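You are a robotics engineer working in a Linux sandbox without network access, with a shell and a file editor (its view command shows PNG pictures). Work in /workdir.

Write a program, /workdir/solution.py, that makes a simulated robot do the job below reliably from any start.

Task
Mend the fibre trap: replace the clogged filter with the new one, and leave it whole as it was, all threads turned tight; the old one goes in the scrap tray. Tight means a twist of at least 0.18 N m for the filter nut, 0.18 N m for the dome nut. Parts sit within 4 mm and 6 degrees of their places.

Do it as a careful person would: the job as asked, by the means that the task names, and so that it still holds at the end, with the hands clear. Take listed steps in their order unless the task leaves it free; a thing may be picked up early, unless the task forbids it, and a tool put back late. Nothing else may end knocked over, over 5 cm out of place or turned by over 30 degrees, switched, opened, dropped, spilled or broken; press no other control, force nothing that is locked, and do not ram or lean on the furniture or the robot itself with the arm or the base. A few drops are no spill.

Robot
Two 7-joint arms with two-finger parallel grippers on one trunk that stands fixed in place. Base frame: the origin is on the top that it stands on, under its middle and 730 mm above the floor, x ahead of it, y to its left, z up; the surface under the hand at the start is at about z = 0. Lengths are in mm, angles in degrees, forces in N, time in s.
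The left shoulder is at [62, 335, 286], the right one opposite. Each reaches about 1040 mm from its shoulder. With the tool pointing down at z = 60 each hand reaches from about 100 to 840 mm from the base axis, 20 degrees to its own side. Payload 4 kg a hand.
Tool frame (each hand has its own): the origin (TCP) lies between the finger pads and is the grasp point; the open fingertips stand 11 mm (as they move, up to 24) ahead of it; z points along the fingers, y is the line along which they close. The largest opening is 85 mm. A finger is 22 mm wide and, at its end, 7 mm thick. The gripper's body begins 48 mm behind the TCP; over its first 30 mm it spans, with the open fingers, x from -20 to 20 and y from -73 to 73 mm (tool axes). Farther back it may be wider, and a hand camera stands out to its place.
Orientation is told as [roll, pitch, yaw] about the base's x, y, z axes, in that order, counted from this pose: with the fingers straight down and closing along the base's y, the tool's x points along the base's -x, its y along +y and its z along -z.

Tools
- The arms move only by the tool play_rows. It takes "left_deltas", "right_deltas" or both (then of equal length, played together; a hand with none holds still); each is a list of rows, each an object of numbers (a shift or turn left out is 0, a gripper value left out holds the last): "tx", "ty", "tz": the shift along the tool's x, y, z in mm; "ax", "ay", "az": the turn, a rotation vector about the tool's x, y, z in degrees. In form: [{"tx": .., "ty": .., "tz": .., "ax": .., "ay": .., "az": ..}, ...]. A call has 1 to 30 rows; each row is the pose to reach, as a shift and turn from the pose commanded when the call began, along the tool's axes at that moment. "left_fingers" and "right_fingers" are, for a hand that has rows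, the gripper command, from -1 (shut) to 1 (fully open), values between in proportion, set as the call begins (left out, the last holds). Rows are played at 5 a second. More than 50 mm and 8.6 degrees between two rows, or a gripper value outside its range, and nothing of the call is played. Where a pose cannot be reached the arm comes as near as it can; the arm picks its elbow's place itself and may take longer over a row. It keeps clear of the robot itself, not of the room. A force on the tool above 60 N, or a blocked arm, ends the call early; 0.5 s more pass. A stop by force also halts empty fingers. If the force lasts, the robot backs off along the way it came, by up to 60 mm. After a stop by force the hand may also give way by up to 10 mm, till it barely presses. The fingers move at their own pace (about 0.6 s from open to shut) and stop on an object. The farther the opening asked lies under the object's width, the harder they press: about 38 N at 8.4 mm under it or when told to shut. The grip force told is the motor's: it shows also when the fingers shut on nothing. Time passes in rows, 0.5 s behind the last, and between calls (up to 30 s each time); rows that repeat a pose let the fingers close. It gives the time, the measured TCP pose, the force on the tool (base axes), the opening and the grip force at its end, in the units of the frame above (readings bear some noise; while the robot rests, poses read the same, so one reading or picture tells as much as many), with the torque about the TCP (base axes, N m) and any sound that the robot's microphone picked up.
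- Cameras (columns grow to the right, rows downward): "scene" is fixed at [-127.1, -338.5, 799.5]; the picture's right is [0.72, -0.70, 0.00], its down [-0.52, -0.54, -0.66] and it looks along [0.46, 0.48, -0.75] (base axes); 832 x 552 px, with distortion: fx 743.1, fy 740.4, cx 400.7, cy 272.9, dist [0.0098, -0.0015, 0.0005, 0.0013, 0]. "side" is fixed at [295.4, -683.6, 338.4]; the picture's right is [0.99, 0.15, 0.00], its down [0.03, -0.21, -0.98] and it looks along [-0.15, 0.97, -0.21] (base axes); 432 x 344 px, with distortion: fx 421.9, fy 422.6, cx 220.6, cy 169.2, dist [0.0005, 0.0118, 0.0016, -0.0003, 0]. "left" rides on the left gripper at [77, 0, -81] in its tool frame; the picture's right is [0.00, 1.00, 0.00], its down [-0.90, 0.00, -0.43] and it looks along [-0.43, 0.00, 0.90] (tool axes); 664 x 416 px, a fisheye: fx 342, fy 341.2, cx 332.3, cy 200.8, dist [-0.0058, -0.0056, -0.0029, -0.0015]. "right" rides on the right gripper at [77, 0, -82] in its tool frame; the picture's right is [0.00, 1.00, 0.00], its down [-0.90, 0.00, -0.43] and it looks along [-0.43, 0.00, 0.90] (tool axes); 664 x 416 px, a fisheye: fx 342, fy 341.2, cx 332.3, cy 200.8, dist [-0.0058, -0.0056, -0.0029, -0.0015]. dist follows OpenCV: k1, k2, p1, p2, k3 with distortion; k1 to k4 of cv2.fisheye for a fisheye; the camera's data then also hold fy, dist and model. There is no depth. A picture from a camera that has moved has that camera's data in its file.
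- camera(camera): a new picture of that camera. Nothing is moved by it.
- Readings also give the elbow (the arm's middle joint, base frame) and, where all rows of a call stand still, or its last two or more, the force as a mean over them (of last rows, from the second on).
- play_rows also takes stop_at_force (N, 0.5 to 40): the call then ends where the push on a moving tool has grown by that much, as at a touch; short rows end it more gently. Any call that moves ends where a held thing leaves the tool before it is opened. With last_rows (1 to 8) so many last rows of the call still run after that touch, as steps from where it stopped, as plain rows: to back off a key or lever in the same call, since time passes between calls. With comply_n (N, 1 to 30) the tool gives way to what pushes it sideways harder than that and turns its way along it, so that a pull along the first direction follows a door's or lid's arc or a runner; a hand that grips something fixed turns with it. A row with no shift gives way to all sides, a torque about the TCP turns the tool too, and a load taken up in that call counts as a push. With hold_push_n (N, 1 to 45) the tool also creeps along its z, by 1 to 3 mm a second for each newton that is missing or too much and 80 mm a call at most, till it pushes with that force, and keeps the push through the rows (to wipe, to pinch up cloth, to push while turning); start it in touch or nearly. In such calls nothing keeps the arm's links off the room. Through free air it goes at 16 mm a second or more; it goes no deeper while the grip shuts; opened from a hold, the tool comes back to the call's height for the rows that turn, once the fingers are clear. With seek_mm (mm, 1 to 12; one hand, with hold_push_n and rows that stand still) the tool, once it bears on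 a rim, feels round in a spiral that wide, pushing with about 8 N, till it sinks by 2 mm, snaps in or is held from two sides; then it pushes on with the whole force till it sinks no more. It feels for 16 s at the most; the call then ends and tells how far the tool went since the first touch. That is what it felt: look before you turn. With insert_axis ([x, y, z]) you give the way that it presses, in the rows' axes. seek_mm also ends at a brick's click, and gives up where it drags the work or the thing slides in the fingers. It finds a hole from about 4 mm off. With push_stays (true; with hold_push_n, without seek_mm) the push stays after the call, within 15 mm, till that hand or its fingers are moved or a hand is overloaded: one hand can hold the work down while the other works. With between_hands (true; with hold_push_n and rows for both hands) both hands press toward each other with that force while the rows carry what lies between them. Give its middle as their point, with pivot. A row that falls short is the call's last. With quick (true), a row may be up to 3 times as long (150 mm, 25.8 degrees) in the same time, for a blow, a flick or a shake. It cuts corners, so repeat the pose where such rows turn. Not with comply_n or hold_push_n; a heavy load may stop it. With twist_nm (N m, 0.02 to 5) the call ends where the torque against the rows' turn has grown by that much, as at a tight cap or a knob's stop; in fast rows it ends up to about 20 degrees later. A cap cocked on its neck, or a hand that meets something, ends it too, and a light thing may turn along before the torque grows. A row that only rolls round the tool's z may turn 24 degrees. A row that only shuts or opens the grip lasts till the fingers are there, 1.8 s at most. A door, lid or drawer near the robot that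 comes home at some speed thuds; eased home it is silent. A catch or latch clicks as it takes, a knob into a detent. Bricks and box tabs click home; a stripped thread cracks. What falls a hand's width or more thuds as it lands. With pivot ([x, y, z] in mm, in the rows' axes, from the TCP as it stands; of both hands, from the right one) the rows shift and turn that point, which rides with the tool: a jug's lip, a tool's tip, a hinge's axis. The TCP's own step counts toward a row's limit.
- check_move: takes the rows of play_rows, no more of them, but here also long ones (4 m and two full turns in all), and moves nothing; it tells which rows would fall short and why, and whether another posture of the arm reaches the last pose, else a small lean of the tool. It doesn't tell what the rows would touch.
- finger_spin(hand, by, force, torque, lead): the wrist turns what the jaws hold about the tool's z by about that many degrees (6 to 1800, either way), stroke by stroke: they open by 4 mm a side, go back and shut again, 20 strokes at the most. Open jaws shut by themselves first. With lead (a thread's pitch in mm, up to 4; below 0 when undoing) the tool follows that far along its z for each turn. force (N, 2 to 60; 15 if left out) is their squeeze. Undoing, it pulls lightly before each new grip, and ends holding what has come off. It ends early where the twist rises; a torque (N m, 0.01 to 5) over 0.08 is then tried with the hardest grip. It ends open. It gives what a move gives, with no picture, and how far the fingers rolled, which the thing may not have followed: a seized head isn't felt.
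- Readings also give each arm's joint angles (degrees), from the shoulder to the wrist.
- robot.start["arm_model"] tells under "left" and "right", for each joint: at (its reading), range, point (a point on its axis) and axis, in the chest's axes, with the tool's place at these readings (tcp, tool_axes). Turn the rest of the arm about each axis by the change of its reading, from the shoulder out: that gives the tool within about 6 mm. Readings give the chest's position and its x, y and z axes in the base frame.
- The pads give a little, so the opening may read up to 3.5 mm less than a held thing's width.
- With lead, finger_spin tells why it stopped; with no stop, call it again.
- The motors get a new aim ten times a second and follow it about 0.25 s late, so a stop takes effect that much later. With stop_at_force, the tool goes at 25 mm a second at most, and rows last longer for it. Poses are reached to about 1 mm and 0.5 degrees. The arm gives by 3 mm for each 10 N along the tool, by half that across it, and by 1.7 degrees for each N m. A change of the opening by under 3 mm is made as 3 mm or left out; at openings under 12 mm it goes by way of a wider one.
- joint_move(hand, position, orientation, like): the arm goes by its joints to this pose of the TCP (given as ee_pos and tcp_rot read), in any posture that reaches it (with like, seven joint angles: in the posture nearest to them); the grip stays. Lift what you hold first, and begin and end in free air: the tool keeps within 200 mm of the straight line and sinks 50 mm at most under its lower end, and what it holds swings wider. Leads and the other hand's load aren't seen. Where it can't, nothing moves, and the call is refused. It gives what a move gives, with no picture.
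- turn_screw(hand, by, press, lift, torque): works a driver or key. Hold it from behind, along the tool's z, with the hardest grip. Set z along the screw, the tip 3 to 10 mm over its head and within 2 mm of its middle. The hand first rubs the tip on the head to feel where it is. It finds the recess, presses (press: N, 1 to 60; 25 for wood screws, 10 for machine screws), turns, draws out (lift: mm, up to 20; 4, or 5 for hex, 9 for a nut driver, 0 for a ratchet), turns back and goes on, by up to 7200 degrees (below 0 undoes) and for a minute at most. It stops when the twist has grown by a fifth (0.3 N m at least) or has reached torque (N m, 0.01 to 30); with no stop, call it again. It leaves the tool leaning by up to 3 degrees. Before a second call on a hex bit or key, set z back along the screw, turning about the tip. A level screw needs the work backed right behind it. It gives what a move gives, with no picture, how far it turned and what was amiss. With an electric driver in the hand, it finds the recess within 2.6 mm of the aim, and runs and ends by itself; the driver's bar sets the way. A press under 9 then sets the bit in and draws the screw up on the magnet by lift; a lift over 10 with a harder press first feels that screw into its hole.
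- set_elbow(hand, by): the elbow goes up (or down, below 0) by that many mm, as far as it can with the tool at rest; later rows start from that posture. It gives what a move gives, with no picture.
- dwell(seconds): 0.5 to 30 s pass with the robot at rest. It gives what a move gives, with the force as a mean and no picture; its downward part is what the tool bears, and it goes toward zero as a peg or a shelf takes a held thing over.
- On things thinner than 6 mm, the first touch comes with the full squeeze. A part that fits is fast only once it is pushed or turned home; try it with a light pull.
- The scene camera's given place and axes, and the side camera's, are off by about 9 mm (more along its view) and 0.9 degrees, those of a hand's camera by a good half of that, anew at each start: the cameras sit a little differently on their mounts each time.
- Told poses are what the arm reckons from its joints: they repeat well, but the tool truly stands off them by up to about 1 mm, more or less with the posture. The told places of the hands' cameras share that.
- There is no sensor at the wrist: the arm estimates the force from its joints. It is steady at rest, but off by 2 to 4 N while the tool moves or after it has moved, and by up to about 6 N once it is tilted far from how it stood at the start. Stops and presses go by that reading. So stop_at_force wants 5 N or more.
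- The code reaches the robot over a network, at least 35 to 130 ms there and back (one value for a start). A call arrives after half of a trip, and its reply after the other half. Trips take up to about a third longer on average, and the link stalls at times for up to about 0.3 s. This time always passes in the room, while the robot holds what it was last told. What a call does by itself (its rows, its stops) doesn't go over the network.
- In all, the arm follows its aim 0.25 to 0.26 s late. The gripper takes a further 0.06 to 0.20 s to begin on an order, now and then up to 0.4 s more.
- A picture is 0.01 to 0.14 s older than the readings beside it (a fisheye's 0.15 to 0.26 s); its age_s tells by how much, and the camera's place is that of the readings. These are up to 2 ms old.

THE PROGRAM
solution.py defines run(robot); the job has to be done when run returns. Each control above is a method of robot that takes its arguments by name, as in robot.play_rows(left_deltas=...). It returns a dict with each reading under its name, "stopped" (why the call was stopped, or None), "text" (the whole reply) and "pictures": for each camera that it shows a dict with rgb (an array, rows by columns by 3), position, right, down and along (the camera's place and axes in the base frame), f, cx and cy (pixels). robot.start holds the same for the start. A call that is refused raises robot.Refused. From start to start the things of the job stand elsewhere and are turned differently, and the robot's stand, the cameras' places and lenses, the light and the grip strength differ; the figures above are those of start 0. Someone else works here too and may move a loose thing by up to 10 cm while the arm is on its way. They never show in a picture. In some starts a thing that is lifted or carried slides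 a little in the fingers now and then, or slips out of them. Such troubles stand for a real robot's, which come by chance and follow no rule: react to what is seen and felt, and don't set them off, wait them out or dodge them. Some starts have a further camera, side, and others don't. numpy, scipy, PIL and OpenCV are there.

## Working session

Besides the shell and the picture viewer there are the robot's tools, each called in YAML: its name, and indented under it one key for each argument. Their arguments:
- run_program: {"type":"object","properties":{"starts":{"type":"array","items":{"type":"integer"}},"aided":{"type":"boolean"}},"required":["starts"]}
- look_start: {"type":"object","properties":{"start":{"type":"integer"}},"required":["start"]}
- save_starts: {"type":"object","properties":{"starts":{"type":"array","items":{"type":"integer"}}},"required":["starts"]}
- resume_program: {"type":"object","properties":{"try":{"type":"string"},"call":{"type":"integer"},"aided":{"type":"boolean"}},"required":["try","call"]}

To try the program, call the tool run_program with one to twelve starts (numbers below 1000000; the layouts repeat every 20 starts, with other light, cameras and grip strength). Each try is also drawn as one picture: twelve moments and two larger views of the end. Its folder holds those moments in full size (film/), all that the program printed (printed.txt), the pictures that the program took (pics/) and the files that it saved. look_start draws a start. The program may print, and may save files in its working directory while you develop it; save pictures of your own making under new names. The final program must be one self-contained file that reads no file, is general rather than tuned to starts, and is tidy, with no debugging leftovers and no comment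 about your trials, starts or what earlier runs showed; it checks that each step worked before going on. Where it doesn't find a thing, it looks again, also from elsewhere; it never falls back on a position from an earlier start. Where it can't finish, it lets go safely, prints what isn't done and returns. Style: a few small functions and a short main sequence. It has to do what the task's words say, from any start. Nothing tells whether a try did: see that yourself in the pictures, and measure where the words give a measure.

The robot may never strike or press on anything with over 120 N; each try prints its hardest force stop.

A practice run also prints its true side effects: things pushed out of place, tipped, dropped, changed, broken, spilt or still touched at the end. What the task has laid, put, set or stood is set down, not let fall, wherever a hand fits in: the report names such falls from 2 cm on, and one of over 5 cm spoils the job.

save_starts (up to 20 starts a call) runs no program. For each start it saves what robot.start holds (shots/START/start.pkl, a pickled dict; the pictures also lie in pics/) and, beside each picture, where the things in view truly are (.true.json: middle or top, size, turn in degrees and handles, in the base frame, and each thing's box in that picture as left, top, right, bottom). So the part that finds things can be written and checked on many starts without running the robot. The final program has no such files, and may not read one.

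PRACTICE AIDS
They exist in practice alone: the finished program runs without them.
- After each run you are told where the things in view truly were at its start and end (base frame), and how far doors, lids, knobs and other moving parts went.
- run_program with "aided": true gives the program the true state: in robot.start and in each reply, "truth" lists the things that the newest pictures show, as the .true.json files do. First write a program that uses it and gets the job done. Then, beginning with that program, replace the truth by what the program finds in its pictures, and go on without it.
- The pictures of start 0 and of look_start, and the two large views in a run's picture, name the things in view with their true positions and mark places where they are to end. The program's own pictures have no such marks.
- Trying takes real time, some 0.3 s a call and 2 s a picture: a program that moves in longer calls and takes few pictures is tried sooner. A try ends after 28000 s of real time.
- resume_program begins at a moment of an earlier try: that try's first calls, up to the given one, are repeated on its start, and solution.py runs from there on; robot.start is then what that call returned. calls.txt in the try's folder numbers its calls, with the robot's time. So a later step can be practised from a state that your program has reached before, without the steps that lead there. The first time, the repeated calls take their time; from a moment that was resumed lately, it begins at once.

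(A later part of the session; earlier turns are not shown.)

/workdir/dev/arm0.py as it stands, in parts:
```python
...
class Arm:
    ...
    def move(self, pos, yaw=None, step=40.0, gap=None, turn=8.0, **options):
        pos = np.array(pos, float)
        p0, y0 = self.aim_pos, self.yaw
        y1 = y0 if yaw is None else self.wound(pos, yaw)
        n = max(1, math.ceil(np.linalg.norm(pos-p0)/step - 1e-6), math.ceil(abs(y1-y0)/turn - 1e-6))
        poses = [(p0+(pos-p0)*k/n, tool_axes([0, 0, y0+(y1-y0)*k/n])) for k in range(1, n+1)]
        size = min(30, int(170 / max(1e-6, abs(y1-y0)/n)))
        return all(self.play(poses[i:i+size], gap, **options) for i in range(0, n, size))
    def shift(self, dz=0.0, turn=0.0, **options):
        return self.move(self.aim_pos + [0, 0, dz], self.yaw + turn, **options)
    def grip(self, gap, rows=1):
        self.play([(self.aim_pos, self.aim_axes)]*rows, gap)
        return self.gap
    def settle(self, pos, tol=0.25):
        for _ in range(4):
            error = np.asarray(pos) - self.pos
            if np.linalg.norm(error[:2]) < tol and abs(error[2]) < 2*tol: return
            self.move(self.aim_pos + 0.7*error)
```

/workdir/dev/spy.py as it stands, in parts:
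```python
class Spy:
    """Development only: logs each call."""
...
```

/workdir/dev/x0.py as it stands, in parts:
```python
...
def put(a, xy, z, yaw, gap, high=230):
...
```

```bash
cd /workdir; f=runs/009_start0/printed.txt; grep -v camera $f | cut -c1-170 | head -60; ls runs/009_start0/pics/*png | xargs -n1 basename | tr '\n' ' '
```

```text
#1 t479.9 R 4x[-38.9, -70.6, -1.2, 29.9]  -> [379.6, -480.3, 400.3] [0.1, 0.1, -60.1] F[1.6, -0.6, -0.5] Tz 0.06 gap 44.2/0.1 j[25, 84, 148]
#2 t482.3 L 5x[-139.8, -97.0, -29.3, 0.1] {'gap': 60.0} -> [236.5, 28.8, 260.0] [0.2, 0.0, 89.6] F[-2.3, -2.0, 0.9] Tz -0.05 gap 60.2/0.0 j[-23, 105, 26]
      truth scrap tray [336.0, 334.0, 15.0] yaw -105.0 tilt 0 [0.0, 30.0] [130.0, 110.0, 30.0]
      truth sealer leaflet [536.0, -705.0, 133.0] yaw -90.0 tilt 0 [0.0, 265.0] [420.0, 193.0, 265.0]
#4 t483.3 L 2x[-0.7, 0.2, 75.0, 0.0]  -> [236.3, 28.9, 184.6] [0.3, -0.1, 89.5] F[-2.2, -1.1, -1.8] Tz -0.22 gap 60.2/0.1 j[-22, 113, 22]
#6 t484.6 L 3x[-0.6, 0.1, 26.8, 0.0]  -> [236.0, 29.7, 157.9] [0.3, -0.1, 89.6] F[-3.0, -1.7, -1.8] Tz 0.0 gap 60.2/0.2 j[-22, 116, 21]
#7 t485.3 L 1x[-0.2, 0.0, -0.1, 0.0]  -> [236.1, 29.6, 158.3] [0.2, 0.0, 89.6] F[-3.1, -1.6, -1.8] Tz -0.01 gap 60.2/0.2 j[-22, 116, 21]
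#8 t486.1 L 1x[-0.3, 0.1, 0.2, 0.0]  -> [236.8, 30.6, 157.2] [0.2, -0.1, 89.5] F[-3.1, -0.4, -2.1] Tz -0.07 gap 60.2/0.0 j[-22, 116, 21]
#9 t486.8 L 1x[0.4, 0.6, -0.6, 0.0]  -> [235.7, 29.7, 158.7] [0.2, 0.0, 89.5] F[-3.1, -0.8, -2.2] Tz -0.17 gap 60.2/0.0 j[-22, 116, 21]
#10 t487.6 L 1x[-0.2, -0.2, 0.5, 0.0]  -> [235.9, 29.8, 157.5] [0.2, 0.0, 89.6] F[-3.0, -1.4, -2.2] Tz -0.12 gap 60.2/0.1 j[-22, 116, 21]
#12 t489.3 L 1x[0.0, 0.0, 0.0, 0.0] {'gap': 0.0} -> [235.5, 30.0, 158.2] [0.0, 0.2, 89.5] F[-2.8, -1.4, -2.3] Tz -0.18 gap 33.9/37.6 j[-22, 117, 21]
#14 t490.6 L 3x[0.0, 0.0, -6.0, 0.0]  -> [236.0, 29.8, 163.6] [0.0, 0.2, 89.5] F[-2.5, -2.1, -3.8] Tz -0.2 gap 33.9/37.5 j[-22, 116, 21]
      truth trap dome [237.0, 30.0, 111.0] yaw -90.0 tilt 0 [55.0, 166.0] [202.0, 112.0, 111.0]
#15 t491.9 L 4x[0.0, 0.0, -20.0, 0.0]  -> [235.6, 30.2, 184.5] [0.0, 0.2, 89.6] F[-0.5, -0.5, -2.0] Tz -0.27 gap 33.9/38.0 j[-22, 114, 22]
      truth trap dome [237.0, 30.0, 132.0] yaw -90.0 tilt 0 [76.0, 187.0] [202.0, 112.0, 111.0]
#17 t493.5 L 5x[0.0, 0.0, -70.0, 0.0]  -> [236.0, 30.4, 254.2] [0.0, 0.2, 89.6] F[-1.6, 0.2, -5.3] Tz -0.26 gap 33.9/37.0 j[-23, 106, 26]
      truth trap dome [237.0, 31.0, 202.0] yaw -90.0 tilt 0 [146.0, 257.0] [202.0, 112.0, 111.0]
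      truth trap dome [237.0, 31.0, 201.0] yaw -90.0 tilt 0 [146.0, 257.0] [202.0, 112.0, 111.0]
      truth trap dome [237.0, 30.0, 201.0] yaw -90.0 tilt 0 [146.0, 257.0] [202.0, 112.0, 111.0]
#20 t497.4 L 12x[245.9, 114.6, 0.3, -90.3]  -> [120.4, -214.5, 254.2] [0.0, 0.0, 180.0] F[-1.9, -0.2, -2.9] Tz -0.03 gap 33.9/38.1 j[-8, 67, -86]
      truth trap dome [122.0, -215.0, 202.0] yaw 0.0 tilt 0 [145.0, 258.0] [202.0, 112.0, 111.0]
#23 t499.3 L 6x[-0.2, 0.3, 136.1, 0.0]  -> [120.1, -214.6, 117.2] [0.0, 0.0, 179.9] F[0.2, -1.9, -1.8] Tz -0.04 gap 33.9/37.9 j[-7, 80, -87]
      truth trap dome [122.0, -215.0, 65.0] yaw 0.0 tilt 0 [9.0, 121.0] [202.0, 112.0, 111.0]
#24 t502.8 L 16x[0.0, 0.0, 16.0, 0.0] {'stop_at_force': 6} -> [120.1, -214.9, 107.9] [-0.1, 0.1, 179.9] F[-3.0, -0.8, -0.5] Tz -0.02 gap 33.9/38.2 j[-7, 80, -88]
      | stopped in row 15 (left hand): the force on the tool changed by as much as was asked; the commanded pose now lies on the row's line, as far along as the tool got
      truth trap dome [122.0, -216.0, 56.0] yaw 0.0 tilt 0 [0.0, 111.0] [202.0, 112.0, 111.0]
#26 t504.1 L 1x[0.0, 0.0, 0.0, 0.0] {'gap': 60.0} -> [120.1, -214.9, 107.8] [-0.1, 0.1, 179.9] F[-2.8, -0.8, -1.0] Tz -0.02 gap 60.2/0.0 j[-7, 80, -88]
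      truth trap dome [122.0, -215.0, 56.0] yaw 0.0 tilt 0 [0.0, 111.0] [202.0, 112.0, 111.0]
#27 t505.4 L 4x[0.1, -0.1, -50.0, 0.0]  -> [121.0, -214.8, 158.1] [0.2, -0.3, 179.9] F[-0.9, -2.0, -2.2] Tz -0.26 gap 60.2/0.1 j[-7, 77, -87]
#29 t507.4 L 3x[-0.8, 0.3, -102.0, 0.0]  -> [119.6, -214.2, 259.8] [0.2, -0.3, 179.9] F[-0.9, 0.3, -1.8] Tz -0.21 gap 60.2/0.0 j[-7, 66, -86]
#31 t510.5 L 12x[115.8, -244.7, -0.5, 89.9] {'gap': 42.0} -> [235.2, 30.0, 259.1] [-0.2, 0.2, 90.2] F[-0.1, -2.7, -0.9] Tz -0.23 gap 41.9/0.1 j[-23, 106, 25]
#35 t513.7 L 12x[-0.1, -0.4, 99.5, 90.1]  -> [235.2, 29.7, 159.9] [0.1, 0.1, 0.0] F[-1.4, -2.7, -1.6] Tz 0.06 gap 41.9/0.0 j[-39, 116, 101]
#37 t515.3 L 4x[-0.5, 0.2, 35.9, -0.0]  -> [235.4, 30.2, 123.8] [0.1, 0.1, 0.1] F[-1.0, -1.7, -1.1] Tz -0.21 gap 41.9/0.0 j[-36, 119, 96]
#38 t516.0 L 1x[-0.4, -0.1, -0.1, -0.0]  -> [237.2, 29.9, 124.0] [0.1, 0.1, 0.1] F[-1.7, -1.5, -1.3] Tz -0.34 gap 41.9/0.2 j[-36, 119, 97]
#39 t516.8 L 1x[0.8, 0.1, 0.0, 0.0]  -> [235.6, 30.0, 124.0] [0.1, 0.1, 0.1] F[-1.5, -1.0, -1.0] Tz -0.28 gap 41.9/0.0 j[-36, 119, 96]
#40 t517.5 L 1x[-0.3, -0.0, 0.0, 0.0]  -> [235.7, 30.0, 124.0] [0.1, 0.1, 0.1] F[-1.6, -1.1, -1.1] Tz -0.28 gap 41.9/0.1 j[-36, 119, 96]
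#41 t518.3 L 1x[-0.2, -0.0, 0.0, 0.0]  -> [235.6, 30.0, 124.0] [0.1, 0.1, 0.1] F[-1.6, -1.1, -1.1] Tz -0.28 gap 41.9/0.0 j[-36, 119, 96]
#43 t519.5 L 1x[0.0, 0.0, 0.0, 0.0] {'gap': 0.0} -> [235.7, 30.0, 124.0] [0.1, 0.1, 0.1] F[-1.5, -1.0, -1.0] Tz -0.27 gap 28.2/37.7 j[-36, 119, 96]
#44 t523.7 L 17x[0.0, 0.0, -0.5, -170.0]  -> [236.1, 30.0, 124.4] [-0.2, 0.0, 170.0] F[-2.9, -0.5, -2.5] Tz -0.15 gap 28.2/38.6 j[8, 120, -44]
      truth filter nut [237.0, 30.0, 106.0] yaw 80.0 tilt 0 [99.0, 113.0] [28.0, 28.0, 14.0]
#45 t525.6 L 7x[0.0, 0.0, -0.2, -70.0]  -> [235.9, 30.4, 124.5] [-0.2, 0.2, -119.7] F[-1.6, -0.3, -1.2] Tz -0.1 gap 28.2/38.5 j[26, 120, -104]
#46 t526.6 L 2x[0.0, 0.0, -4.0, 0.0]  -> [235.9, 30.4, 124.5] [-0.2, 0.2, -119.8] F[-0.7, -2.5, -11.7] Tz -0.09 gap 28.2/37.9 j[26, 120, -104]
#47 t527.3 L 1x[0.0, 0.0, 4.0, 0.0]  -> [235.9, 30.4, 124.5] [-0.2, 0.2, -119.8] F[-2.0, -0.1, -1.2] Tz -0.09 gap 28.2/38.1 j[26, 120, -103]
#48 t528.3 L 1x[0.0, 0.0, 0.0, 0.0] {'gap': 42.0} -> [236.2, 30.0, 124.5] [0.3, 0.1, -119.8] F[-1.9, 0.1, -1.9] Tz -0.12 gap 41.9/0.0 j[26, 121, -104]
#49 t532.2 L 17x[0.0, 0.0, 0.0, 170.0]  -> [236.0, 29.9, 124.7] [-0.2, 0.0, 69.9] F[-0.6, 1.2, -1.1] Tz -0.21 gap 41.6/0.0 j[-18, 119, 39]
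#50 t534.2 L 7x[0.0, 0.0, 0.0, 70.0]  -> [236.6, 30.0, 124.5] [-0.1, 0.0, -0.3] F[-3.3, -1.4, -1.9] Tz 0.05 gap 41.6/0.0 j[-36, 119, 97]
#51 t535.4 L 1x[0.0, 0.0, 0.0, 0.0] {'gap': 0.0} -> [236.4, 30.0, 124.5] [-0.1, 0.0, 0.0] F[-3.1, -0.8, -1.5] Tz 0.06 gap 26.9/37.6 j[-36, 119, 97]
#52 t539.4 L 17x[0.0, 0.0, -0.5, -170.0]  -> [235.6, 30.1, 124.6] [-0.2, -0.2, 170.2] F[-4.0, 1.6, -1.4] Tz -0.23 gap 26.9/37.8 j[8, 120, -44]
#53 t541.4 L 7x[0.0, 0.0, -0.2, -70.0]  -> [235.7, 30.4, 124.9] [0.2, 0.1, -120.0] F[-1.9, -1.2, 0.6] Tz -0.07 gap 25.9/37.3 j[26, 121, -104]
#54 t542.3 L 2x[0.0, 0.0, -4.0, 0.0]  -> [235.7, 30.4, 124.9] [0.2, 0.1, -120.1] F[-0.9, -3.2, -11.2] Tz -0.07 gap 25.9/37.4 j[26, 121, -104]
      truth filter nut [237.0, 30.0, 107.0] yaw 36.0 tilt 0 [99.0, 114.0] [28.0, 28.0, 14.0]
#55 t543.8 L 1x[0.0, 0.0, 4.0, 0.0]  -> [235.7, 30.4, 124.9] [0.3, 0.2, -120.2] F[-1.6, -1.8, -1.4] Tz -0.09 gap 25.9/38.2 j[26, 121, -104]
#56 t545.5 L 1x[0.0, 0.0, 0.0, 0.0] {'gap': 42.0} -> [235.8, 30.3, 125.7] [0.3, 0.2, -119.7] F[-0.9, -0.9, -1.1] Tz -0.22 gap 41.9/0.0 j[26, 121, -104]
#57 t549.5 L 17x[0.0, 0.0, 0.0, 170.0]  -> [236.3, 29.5, 126.0] [-0.3, 0.0, 69.9] F[-0.1, -0.4, -2.2] Tz -0.05 gap 41.9/0.0 j[-17, 119, 39]
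#58 t551.4 L 7x[0.0, 0.0, 0.0, 70.0]  -> [236.4, 30.4, 126.1] [0.1, 0.2, 0.0] F[-2.7, 0.2, -0.2] Tz -0.28 gap 41.9/0.0 j[-36, 119, 98]
#59 t553.1 L 1x[0.0, 0.0, 0.0, 0.0] {'gap': 0.0} -> [236.2, 30.0, 126.0] [-0.2, 0.0, 0.0] F[-1.9, -0.6, 0.4] Tz -0.29 gap 27.5/37.6 j[-36, 119, 97]
#60 t557.1 L 17x[0.0, 0.0, -0.5, -170.0]  -> [235.3, 30.0, 126.4] [-0.3, 0.0, 170.4] F[-5.0, -0.4, -1.8] Tz -0.05 gap 27.5/36.8 j[8, 120, -45]
#61 t559.0 L 7x[0.0, 0.0, -0.2, -70.0]  -> [235.5, 29.7, 126.7] [-0.1, -0.1, -119.8] F[-4.1, 0.5, 0.5] Tz -0.2 gap 27.5/37.2 j[26, 120, -104]
#62 t560.1 L 2x[0.0, 0.0, -4.0, 0.0]  -> [235.5, 29.7, 126.7] [0.1, -0.2, -119.7] F[-3.2, -1.4, -8.7] Tz -0.18 gap 27.5/37.1 j[28, 120, -103]
#63 t560.9 L 1x[0.0, 0.0, 4.0, 0.0]  -> [235.5, 29.7, 126.7] [0.1, -0.2, -119.6] F[-4.3, 0.6, 0.7] Tz -0.16 gap 27.5/36.6 j[28, 121, -103]
385_scene.png 389_left.png 391_left.png 397_left.png 399_left.png 402_left.png 404_left.png 405_scene.png 407_left.png 408_scene.png 411_left.png 414_left.png 416_left.png 418_left.png 419_scene.png 420_side.png 422_left.png 428_left.png 501_left.png 
```

```bash
cd /workdir; ls; ls dev runs; cat dev/arm0.py dev/spy.py dev/x0.py dev/x2.py; cat dev/cam.py dev/mont.py
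```

```text
dev
pics
runs
shots
solution.py
start0
dev:
arm0.py
cam.py
lib.py
m1.png
m2.png
mont.py
scenes0.png
scenes12.png
scenes18.png
scenes6.png
spy.py
summ.py
x0.py
x1.py
x2.py

runs:
002_start0
003_start0
004_start0
005_start0
006_start0
007_start0
008_start0
009_start0
import math
import numpy as np
import cv2
from scipy.spatial.transform import Rotation

DOWN = np.diag([-1.0, 1.0, -1.0])
SHOULDER = {"left": np.array([62.0, 335.0]), "right": np.array([62.0, -335.0])}

def tool_axes(rpy):
    return Rotation.from_euler("xyz", rpy, degrees=True).as_matrix() @ DOWN

class Arm:
    def __init__(self, robot, side, reply):
        self.robot, self.side = robot, side
        self.read(reply)
        self.aim_pos, self.aim_axes = self.pos.copy(), self.axes.copy()
    def read(self, reply):
        s = self.side
        self.reply = reply
        self.pos = np.array(reply[s+"_ee_pos"], float)
        self.axes = tool_axes(reply[s+"_tcp_rot"])
        self.gap = reply[s+"_finger_gap"]
        self.force = np.array(reply[s+"_force"], float)
        self.twist = reply[s+"_ft_torque"][2]
        self.joints = reply[s+"_joint angles"]
    def wound(self, xy, yaw):
        d = np.asarray(xy[:2]) - SHOULDER[self.side]
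        middle = math.degrees(math.atan2(d[1], d[0])) + (180 if self.side == "left" else -180)
        return middle + (yaw - middle + 180) % 360 - 180
    @property
    def yaw(self):
        return self.wound(self.aim_pos, math.degrees(math.atan2(-self.aim_axes[1, 0], -self.aim_axes[0, 0])))
    def play(self, poses, gap=None, **options):
        rows = []
        for pos, axes in poses:
            shift = self.aim_axes.T @ (pos - self.aim_pos)
            turn = Rotation.from_matrix(self.aim_axes.T @ axes).as_rotvec(degrees=True)
            rows.append(dict(zip(("tx", "ty", "tz", "ax", "ay", "az"), map(float, np.r_[shift, turn]))))
        if gap is not None:
            options[self.side+"_fingers"] = gap/42.5 - 1
        reply = self.robot.play_rows(**{self.side+"_deltas": rows}, **options)
        self.read(reply)
        short = bool(reply["stopped"]) or "out of reach" in reply["text"]
        if short or 'hold_push_n' in options or 'comply_n' in options:
            self.aim_pos, self.aim_axes = self.pos.copy(), self.axes.copy()
        else:
            far = np.linalg.norm(poses[-1][0] - self.aim_pos) > 25
            self.aim_pos, self.aim_axes = poses[-1]
            if far:
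                self.aim_pos = self.aim_pos + 0.6*(self.pos - self.aim_pos)
                lean = Rotation.from_matrix(self.axes @ self.aim_axes.T).as_rotvec()
                self.aim_axes = Rotation.from_rotvec(0.25*lean).as_matrix() @ self.aim_axes
        return not short
    def move(self, pos, yaw=None, step=40.0, gap=None, turn=8.0, **options):
        pos = np.array(pos, float)
        p0, y0 = self.aim_pos, self.yaw
        y1 = y0 if yaw is None else self.wound(pos, yaw)
        n = max(1, math.ceil(np.linalg.norm(pos-p0)/step - 1e-6), math.ceil(abs(y1-y0)/turn - 1e-6))
        poses = [(p0+(pos-p0)*k/n, tool_axes([0, 0, y0+(y1-y0)*k/n])) for k in range(1, n+1)]
        size = min(30, int(170 / max(1e-6, abs(y1-y0)/n)))
        return all(self.play(poses[i:i+size], gap, **options) for i in range(0, n, size))
    def shift(self, dz=0.0, turn=0.0, **options):
        return self.move(self.aim_pos + [0, 0, dz], self.yaw + turn, **options)
    def grip(self, gap, rows=1):
        self.play([(self.aim_pos, self.aim_axes)]*rows, gap)
        return self.gap
    def settle(self, pos, tol=0.25):
        for _ in range(4):
            error = np.asarray(pos) - self.pos
            if np.linalg.norm(error[:2]) < tol and abs(error[2]) < 2*tol: return
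            self.move(self.aim_pos + 0.7*error)

class Spy:
    """Development only: logs each call."""
    def __init__(self, robot):
        self.r = robot; self.start = robot.start; self.Refused = robot.Refused; self.n = 0; self.seen = {}; self.truth = robot.start.get('truth'); self.quiet = False
        self.things(robot.start, False)
    def things(self, rep, show=True):
        if rep.get('truth') is None: return
        self.truth = rep['truth']
        for t in rep['truth']:
            if 'centre' not in t: continue
            key = (t['name'], tuple(t['centre']), t['yaw'] if 'nut' not in t['name'] else 0, t['tilt'])
            if key not in self.seen:
                self.seen[key] = 1
                if show and not any(w in t['name'] for w in ('bar', 'strip', 'bag', 'Bag')): print('      truth', t['name'], t['centre'], 'yaw', t['yaw'], 'tilt', t['tilt'], t['foot_top_z'], t['size'])
    def __getattr__(self, name):
        f = getattr(self.r, name)
        def call(**kw):
            self.n += 1
            try: rep = f(**kw)
            except self.r.Refused as e:
                print('#%d %s REFUSED %s' % (self.n, name, e)); raise
            h = kw.get('hand') or ('left' if 'left_deltas' in kw else 'right')
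            if name == 'camera':
                print('#%d camera %s' % (self.n, kw['camera']))
            elif name == 'check_move':
                print('#%d check %s' % (self.n, rep['text'].replace('\n', ' | ')[:400]))
            else:
                rows = kw.get(h+'_deltas')
                o = {k: (round(v, 2) if isinstance(v, float) else v) for k, v in kw.items() if not k.endswith('_deltas') and k != 'hand'}
                if h+'_fingers' in o: o['gap'] = round((kw[h+'_fingers']+1)*42.5, 1); del o[h+'_fingers']
                d = '' if not rows else '%dx' % len(rows) + str([round(rows[-1].get(k, 0), 1) for k in ('tx', 'ty', 'tz', 'az')])
                print('#%d t%s %s %s%s %s -> %s %s F%s Tz %s gap %s/%s j%s' % (self.n, rep.get('t'), h[0].upper(), '' if rows else name, d, o or '', rep.get(h+'_ee_pos'), rep.get(h+'_tcp_rot'), rep.get(h+'_force'), (rep.get(h+'_ft_torque') or [0]*3)[2], rep.get(h+'_finger_gap'), rep.get(h+'_grasp_force'), [int(rep[h+'_joint angles'][k]) for k in (2, 3, 6)] if h+'_joint angles' in rep else ''))
                for l in rep['text'].split('\n'):
                    if not (l.startswith(('left_', 'right_', 'chest', 't:')) or 'joints allow' in l): print('      |', l)
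            self.things(rep)
            return rep
        return call

def unscrew(a, xy, yaw, z, half, first):
    a.move([*xy, z+30], yaw-half, gap=38)
    a.move([*xy, z], step=10)
    for i in range(60):
        a.grip(0)
        a.shift(2*half/360, 2*half, turn_=None) if False else a.move(a.aim_pos+[0,0,2*half/360], a.yaw+2*half, turn=10)
        if i >= first:
            z0 = a.pos[2]; a.shift(4, step=2)
            if a.pos[2]-z0 > 2.0: print('FREE after', i+1); return
            a.shift(-4)
        a.grip(38)
        a.move(a.aim_pos, a.yaw-2*half, turn=10)

def put(a, xy, z, yaw, gap, high=230):
    a.move([*a.aim_pos[:2], high], step=20)
    a.move([*xy, high], yaw)
    a.robot.camera(camera=a.side)
    a.move([*xy, z+8], step=30)
    a.move([*xy, z-6], step=1, stop_at_force=6)
    a.robot.camera(camera=a.side)
    a.grip(gap)
    a.robot.camera(camera=a.side)
    a.shift(40, step=15)
    a.robot.camera(camera=a.side)
    a.move([*xy, high])
    a.robot.camera(camera=a.side)


def run(robot):
    r0 = robot.dwell(seconds=0.5)
    robot = Spy(robot)
    L, R = Arm(robot, 'left', r0), Arm(robot, 'right', r0)
    cam = lambda c='left': robot.camera(camera=c)
    R.move([380, -480, 400], -60)
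    C = (236, 30)
    L.move([*C, 260], 90, gap=60); cam()
    L.move([*C, 185]); cam()
    L.move([*C, 158], step=10); L.settle([*C, 158]); cam()
    L.grip(0); cam()
    L.shift(6, step=2); L.shift(20, step=5); cam(); L.shift(70, step=15); cam(); cam('scene')
    L.move([120, -215, 254], 180); cam(); cam('scene')
    L.move([120, -215, 118], step=25)
    L.shift(-16, step=1, stop_at_force=6); cam()
    L.grip(60); L.shift(50, step=15); cam(); L.move([120, -215, 260]); cam()
    L.move([*C, 260], 90, gap=42); cam(); cam('scene'); cam('side')
    L.move([*C, 160], 0); cam()
    L.move([*C, 124], step=10); L.settle([*C, 124]); cam()
    for i in range(12):
        L.grip(0)
        L.move(L.aim_pos+[0,0,240/360], L.yaw+240, turn=10)
        z0 = L.pos[2]; L.shift(4, step=2)
        if L.pos[2]-z0 > 2.0: print('FREE after', i+1); break
        L.shift(-4)
        L.grip(42)
        L.move(L.aim_pos, L.yaw-240, turn=10)
    cam()
import json, numpy as np, cv2
from PIL import Image
def load(f):
    f=f.replace('.png','').replace('.json','')
    d=json.load(open(f+'.json')); d['rgb']=np.array(Image.open(f+'.png').convert('RGB')); return d
def Rc(p):
    M=np.array([p['right'],p['down'],p['along']],float); u,s,vt=np.linalg.svd(M); return u@vt
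def project(p,X):
    X=np.asarray(X,float); c=(X-np.array(p['position']))@Rc(p).T
    k=p['dist']
    if p['model']=='fisheye':
        r=np.hypot(c[...,0],c[...,1])+1e-9; t=np.arctan2(r,c[...,2]); t2=t*t
        s=t*(1+t2*(k[0]+t2*(k[1]+t2*(k[2]+t2*k[3]))))/r
        x,y=c[...,0]*s,c[...,1]*s
    else:
        a,b=c[...,0]/c[...,2],c[...,1]/c[...,2]; r2=a*a+b*b; g=1+r2*(k[0]+r2*(k[1]+r2*k[4]))
        x=a*g+2*k[2]*a*b+k[3]*(r2+2*a*a); y=b*g+k[2]*(r2+2*b*b)+2*k[3]*a*b
    return np.stack([p['f']*x+p['cx'],p['fy']*y+p['cy']],-1)
def ray(p,uv):
    K=np.array([[p['f'],0,p['cx']],[0,p['fy'],p['cy']],[0,0,1.]]); uv=np.asarray(uv,float).reshape(-1,1,2)
    n=(cv2.fisheye.undistortPoints(uv,K,np.array(p['dist'],float)) if p['model']=='fisheye' else cv2.undistortPoints(uv,K,np.array(p['dist'],float))).reshape(-1,2)
    return np.c_[n,np.ones(len(n))]@Rc(p)
def onz(p,uv,z):
    d=ray(p,uv); o=np.array(p['position']); return o+d*((z-o[2])/d[:,2])[:,None]
def ortho(p,x0,x1,y0,y1,z,res):
    xs=np.arange(x1,x0,-res); ys=np.arange(y1,y0,-res)
    X=np.stack([*np.meshgrid(xs,ys,indexing='ij'),np.full((len(xs),len(ys)),z)],-1)
    uv=project(p,X).astype(np.float32)
    return cv2.remap(p['rgb'],uv[...,0],uv[...,1],cv2.INTER_CUBIC)
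import sys
from PIL import Image, ImageDraw
def mont(files,out,cols=2,scale=1.0,rot=0,crop=None):
    ims=[]
    for f in files:
        im=Image.open(f).convert('RGB')
        if crop: im=im.crop(crop)
        if rot: im=im.rotate(rot,expand=True)
        im=im.resize((int(im.width*scale),int(im.height*scale)),Image.LANCZOS)
        ImageDraw.Draw(im).text((4,4),'/'.join(f.split('/')[-3:]).replace('/pics',''),fill=(255,255,0))
        ims.append(im)
    W=max(i.width for i in ims);H=max(i.height for i in ims)
    o=Image.new('RGB',(W*cols,H*((len(ims)+cols-1)//cols)))
    for i,im in enumerate(ims): o.paste(im,((i%cols)*W,(i//cols)*H))
    o.save(out)
if __name__=='__main__':
    import argparse
    a=argparse.ArgumentParser(); a.add_argument('files',nargs='+'); a.add_argument('-o',default='dev/m.png'); a.add_argument('-c',type=int,default=2); a.add_argument('-s',type=float,default=1); a.add_argument('-r',type=int,default=0); a.add_argument('-k',type=int,nargs=4)
    x=a.parse_args(); mont(x.files,x.o,x.c,x.s,x.r,x.k)
```

View /workdir/start0/pics/000_scene.png

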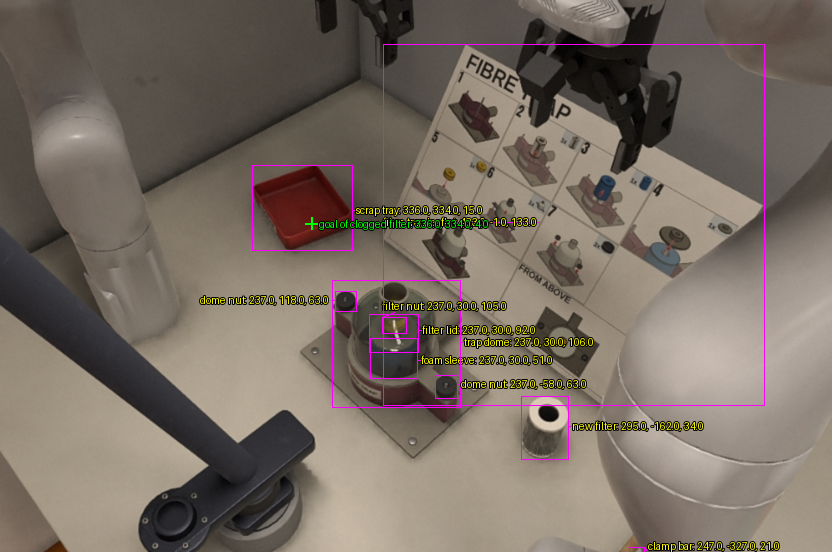

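```bash
cd /workdir; ls runs/009_start0/pics | grep png | tr '\n' ' '; P=runs/009_start0/pics; python dev/mont.py $P/389_left.png $P/391_left.png $P/397_left.png $P/402_left.png $P/404_left.png $P/407_left.png $P/416_left.png $P/418_left.png $P/422_left.png -c 3 -o dev/m1.png; tail -3 runs/009_start0/calls.txt | cut -c1-300
```

```text
385_scene.png 389_left.png 391_left.png 397_left.png 399_left.png 402_left.png 404_left.png 405_scene.png 407_left.png 408_scene.png 411_left.png 414_left.png 416_left.png 418_left.png 419_scene.png 420_side.png 422_left.png 428_left.png 501_left.png 449 654.8 s play_rows
450 655.7 s play_rows
451 655.8 s camera
```

View /workdir/dev/m1.png

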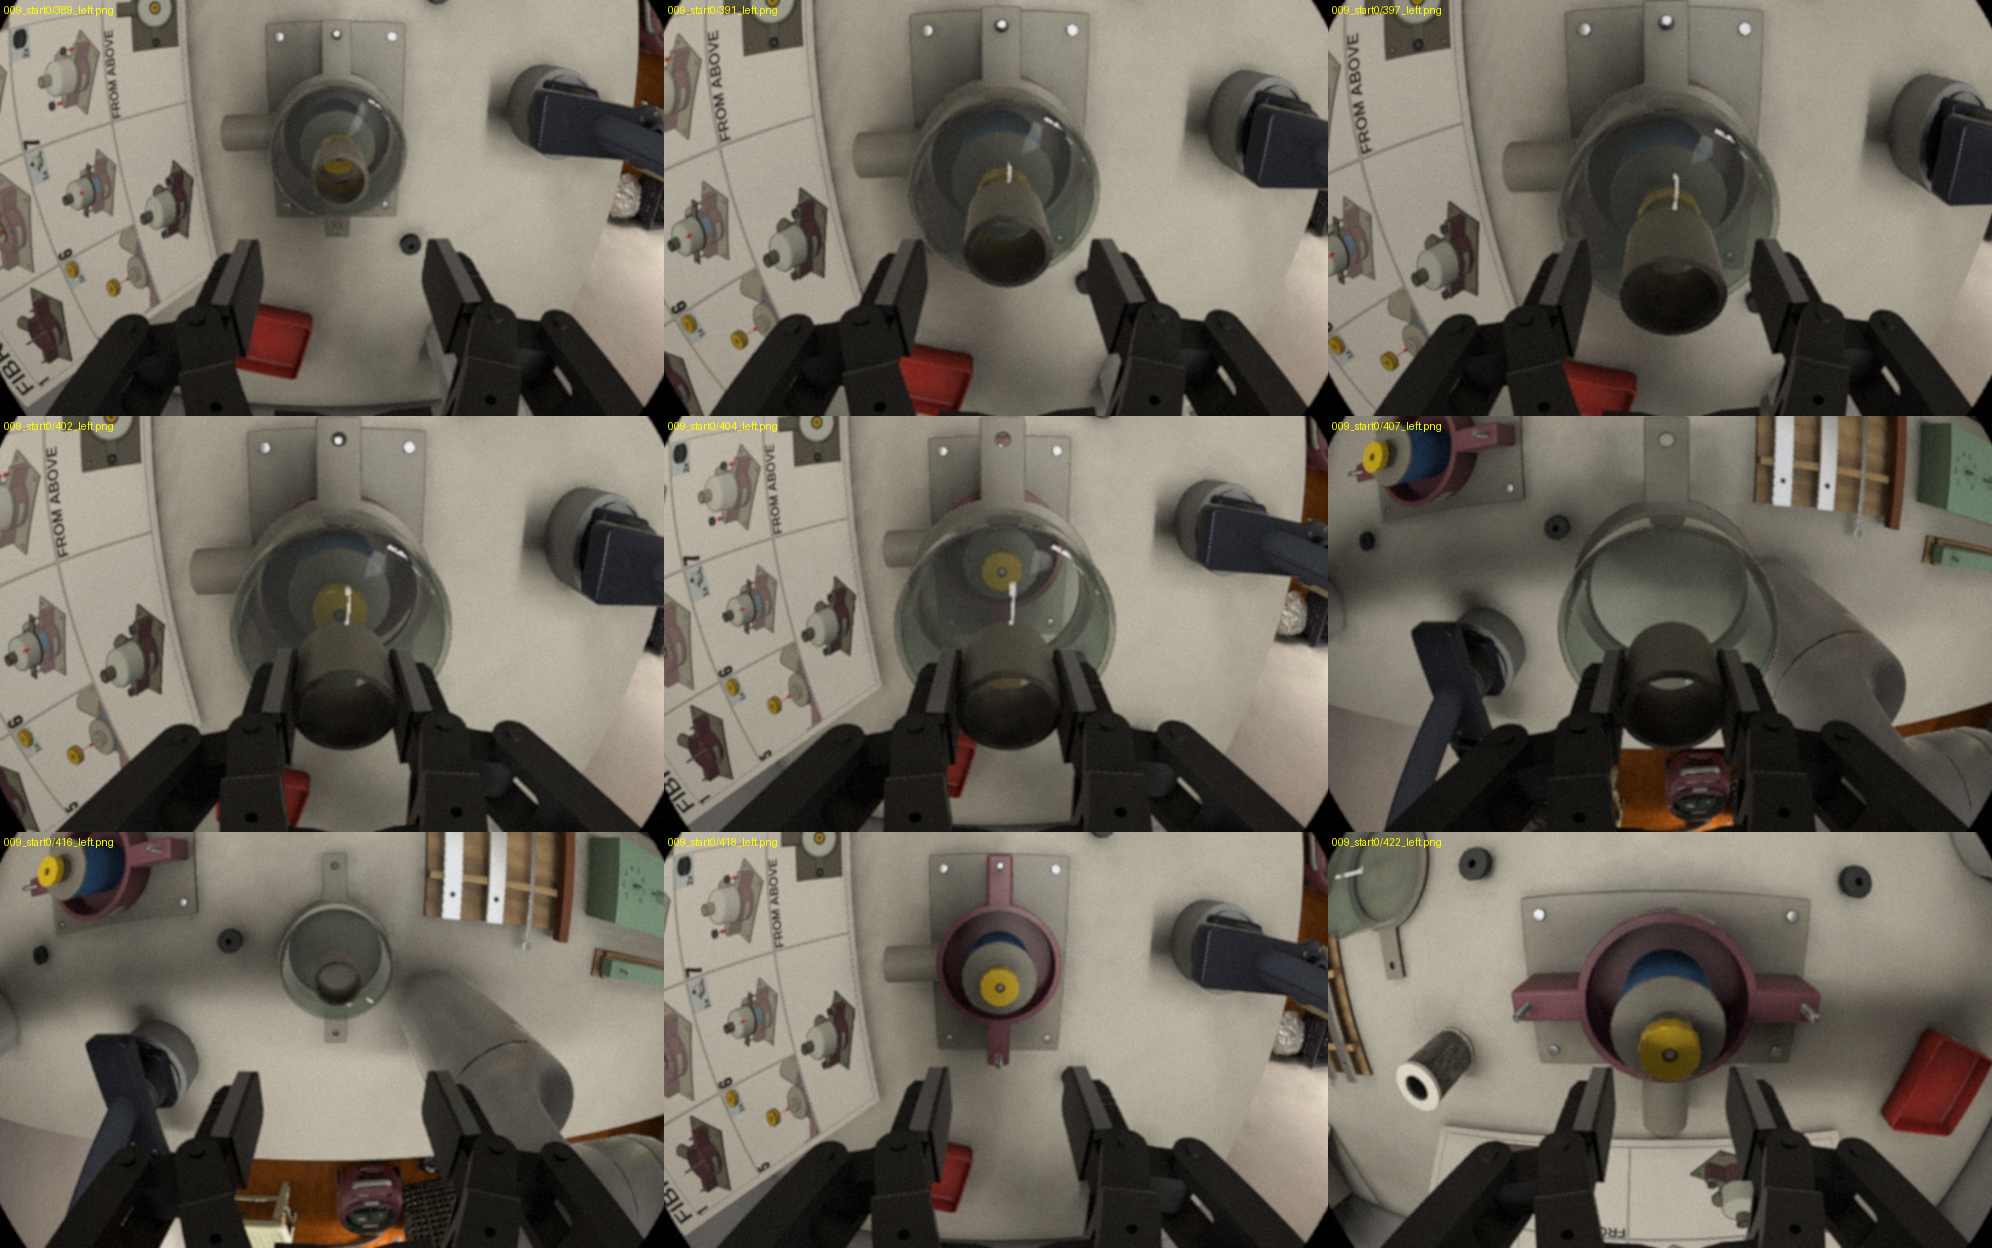

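```bash
cd /workdir; cat > dev/x3.py <<'EOF'

def run(robot):
    r0 = robot.dwell(seconds=0.5)
    robot = Spy(robot)
    L, R = Arm(robot, 'left', r0), Arm(robot, 'right', r0)
    cam = lambda c='left': robot.camera(camera=c)
    C = (236, 30)
    L.shift(20, step=5); cam()
    put(L, (135, 30), 27, 90, 44)
    L.move([*C, 230], 90, gap=76); cam()
    L.move([*C, 150]); cam()
    L.move([*C, 105], step=10); L.settle([*C, 105]); cam()
    L.grip(50, 3); cam()
    L.shift(4, step=2); L.shift(20, step=5); cam(); L.shift(40, step=10); cam(); cam('scene'); cam('side')
    put(L, (300, 190), 22, 90, 76)
    L.move([*C, 230], 90, gap=76); cam()
    L.move([*C, 150]); cam(); cam('side'); cam('scene')
EOF
cat dev/arm0.py dev/spy.py dev/x0.py dev/x3.py > solution.py
```

```text
(no output)
```

resume_program:
  try: "009_start0"
  call: 451
  aided: true

```text
start 0: the program ran to its end; ended at 701 s after 48 calls; force stops 0; side effects: none; picture: runs/010_start0/film.png
truly, at the start (base frame, mm): new filter middle [295.0, -162.0, 34.0], turned 53.0 degrees; foam sleeve middle [237.0, 30.0, 51.0], turned -90.0 degrees; filter lid middle [237.0, 30.0, 92.0], turned -90.0 degrees; trap dome middle [237.0, 30.0, 106.0], turned -90.0 degrees; filter nut middle [237.0, 30.0, 105.0], turned -90.0 degrees; dome nut middle [237.0, 118.0, 63.0], turned -90.0 degrees; dome nut middle [237.0, -58.0, 63.0], turned -90.0 degrees; scrap tray top [336.0, 334.0, 4.0], turned -105.0 degrees; fibre trap leaflet middle [483.0, -1.0, 133.0], turned -90.0 degrees; scrap tray middle [336.0, 334.0, 15.0], turned -105.0 degrees; clamp bar middle [247.0, -327.0, 21.0], turned 0.0 degrees
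truly, at the end (base frame, mm): new filter middle [295.0, -162.0, 34.0], turned 53.0 degrees; foam sleeve middle [303.0, 192.0, 35.0], turned -98.0 degrees; filter lid middle [303.0, 191.0, 76.0], turned -91.0 degrees; trap dome middle [122.0, -215.0, 56.0], turned 0.0 degrees; filter nut middle [136.0, 29.0, 7.0], turned 126.0 degrees; dome nut middle [150.0, 170.0, 7.0], turned -67.0 degrees; dome nut middle [138.0, -109.0, 7.0], turned -67.0 degrees; clogged filter middle [238.0, 30.0, 48.0], turned -90.0 degrees; scrap tray top [336.0, 334.0, 4.0], turned -105.0 degrees; fibre trap leaflet middle [483.0, -1.0, 133.0], turned -90.0 degrees; scrap tray middle [336.0, 334.0, 15.0], turned -105.0 degrees; clamp bar middle [247.0, -327.0, 21.0], turned 0.0 degrees; strip cover middle [362.0, -635.0, 56.0], turned -90.0 degrees; insulating bar middle [247.0, -462.0, 25.0], turned 0.0 degrees; heating strip middle [247.0, -420.0, 19.0], turned 0.0 degrees; clamp bar middle [247.0, -375.0, 21.0], turned 0.0 degrees
3 L 5x[-160.1, -64.2, -0.4, 0.1]  -> [300.1, 189.9, 230.5] [0.0, -0.2, 90.0] F[-1.5, -2.3, -2.2] Tz -0.1 gap 57.9/30.0 j[23, 121, 60]
      truth foam sleeve [301.0, 191.0, 176.0] yaw -90.0 tilt 0 [141.0, 211.0] [57.0, 57.0, 69.0]
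      truth filter lid [301.0, 190.0, 217.0] yaw -90.0 tilt 0 [210.0, 224.0] [58.0, 58.0, 13.0]
#32 camera left
      truth foam sleeve [301.0, 190.0, 176.0] yaw -90.0 tilt 0 [141.0, 211.0] [57.0, 57.0, 69.0]
#33 t690.8 L 7x[0.1, 0.1, 200.3, 0.0]  -> [301.3, 190.8, 35.0] [-0.3, 0.0, 90.0] F[1.0, -1.3, 2.4] Tz -0.06 gap 55.0/18.1 j[11, 138, 84]
      truth foam sleeve [303.0, 192.0, 31.0] yaw -94.0 tilt 0 [-3.0, 66.0] [57.0, 57.0, 69.0]
      truth filter lid [302.0, 191.0, 69.0] yaw -91.0 tilt 0 [62.0, 75.0] [58.0, 58.0, 13.0]
#34 t691.5 L 18x[0.5, 0.8, 17.0, 0.0] {'stop_at_force': 6} -> [302.0, 190.5, 36.8] [-0.2, 0.0, 89.9] F[-0.9, 0.1, 4.8] Tz -0.06 gap 54.7/15.3 j[11, 137, 84]
      | stopped in row 1 (left hand): the force on the tool changed by as much as was asked; the commanded pose now lies on the row's line, as far along as the tool got
      truth foam sleeve [304.0, 192.0, 32.0] yaw -96.0 tilt 0 [-2.0, 67.0] [57.0, 57.0, 69.0]
      truth filter lid [303.0, 191.0, 71.0] yaw -91.0 tilt 0 [65.0, 78.0] [58.0, 58.0, 13.0]
#35 camera left
#36 t693.9 L 1x[0.0, 0.0, 0.0, 0.0] {'gap': 76.0} -> [301.2, 190.8, 39.4] [-0.1, -0.1, 89.9] F[-0.6, -1.8, -3.2] Tz -0.13 gap 76.2/0.1 j[12, 137, 83]
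      truth foam sleeve [303.0, 192.0, 34.0] yaw -98.0 tilt 0 [0.0, 69.0] [57.0, 57.0, 69.0]
      truth filter lid [303.0, 191.0, 75.0] yaw -91.0 tilt 0 [69.0, 82.0] [58.0, 58.0, 13.0]
#37 camera left
#38 t695.1 L 3x[-0.0, -0.1, -40.0, 0.0]  -> [300.4, 190.4, 75.1] [-0.1, -0.1, 89.9] F[-1.3, -1.2, -3.4] Tz -0.14 gap 75.5/0.2 j[18, 136, 79]
      truth foam sleeve [303.0, 192.0, 35.0] yaw -98.0 tilt 0 [0.0, 69.0] [57.0, 57.0, 69.0]
      truth filter lid [303.0, 191.0, 76.0] yaw -91.0 tilt 0 [69.0, 82.0] [58.0, 58.0, 13.0]
#39 camera left
#40 t696.6 L 4x[0.4, 1.0, -154.2, -0.0]  -> [299.4, 189.9, 228.8] [-0.3, -0.1, 89.9] F[-1.9, -1.1, -4.0] Tz -0.21 gap 75.5/0.1 j[24, 121, 60]
#41 camera left
#42 t698.9 L 5x[160.1, 63.4, -0.9, -0.1] {'gap': 76.0} -> [236.7, 30.6, 230.7] [0.1, 0.2, 89.9] F[-1.5, 0.2, -1.3] Tz -0.28 gap 75.5/0.0 j[15, 110, 34]
#43 camera left
#44 t700.9 L 3x[0.3, 0.4, 80.4, -0.0]  -> [235.4, 29.0, 150.3] [0.2, 0.0, 89.9] F[-1.6, -2.3, -4.0] Tz -0.04 gap 75.5/0.1 j[13, 118, 37]
#45 camera left
#46 camera side
#47 camera scene
```

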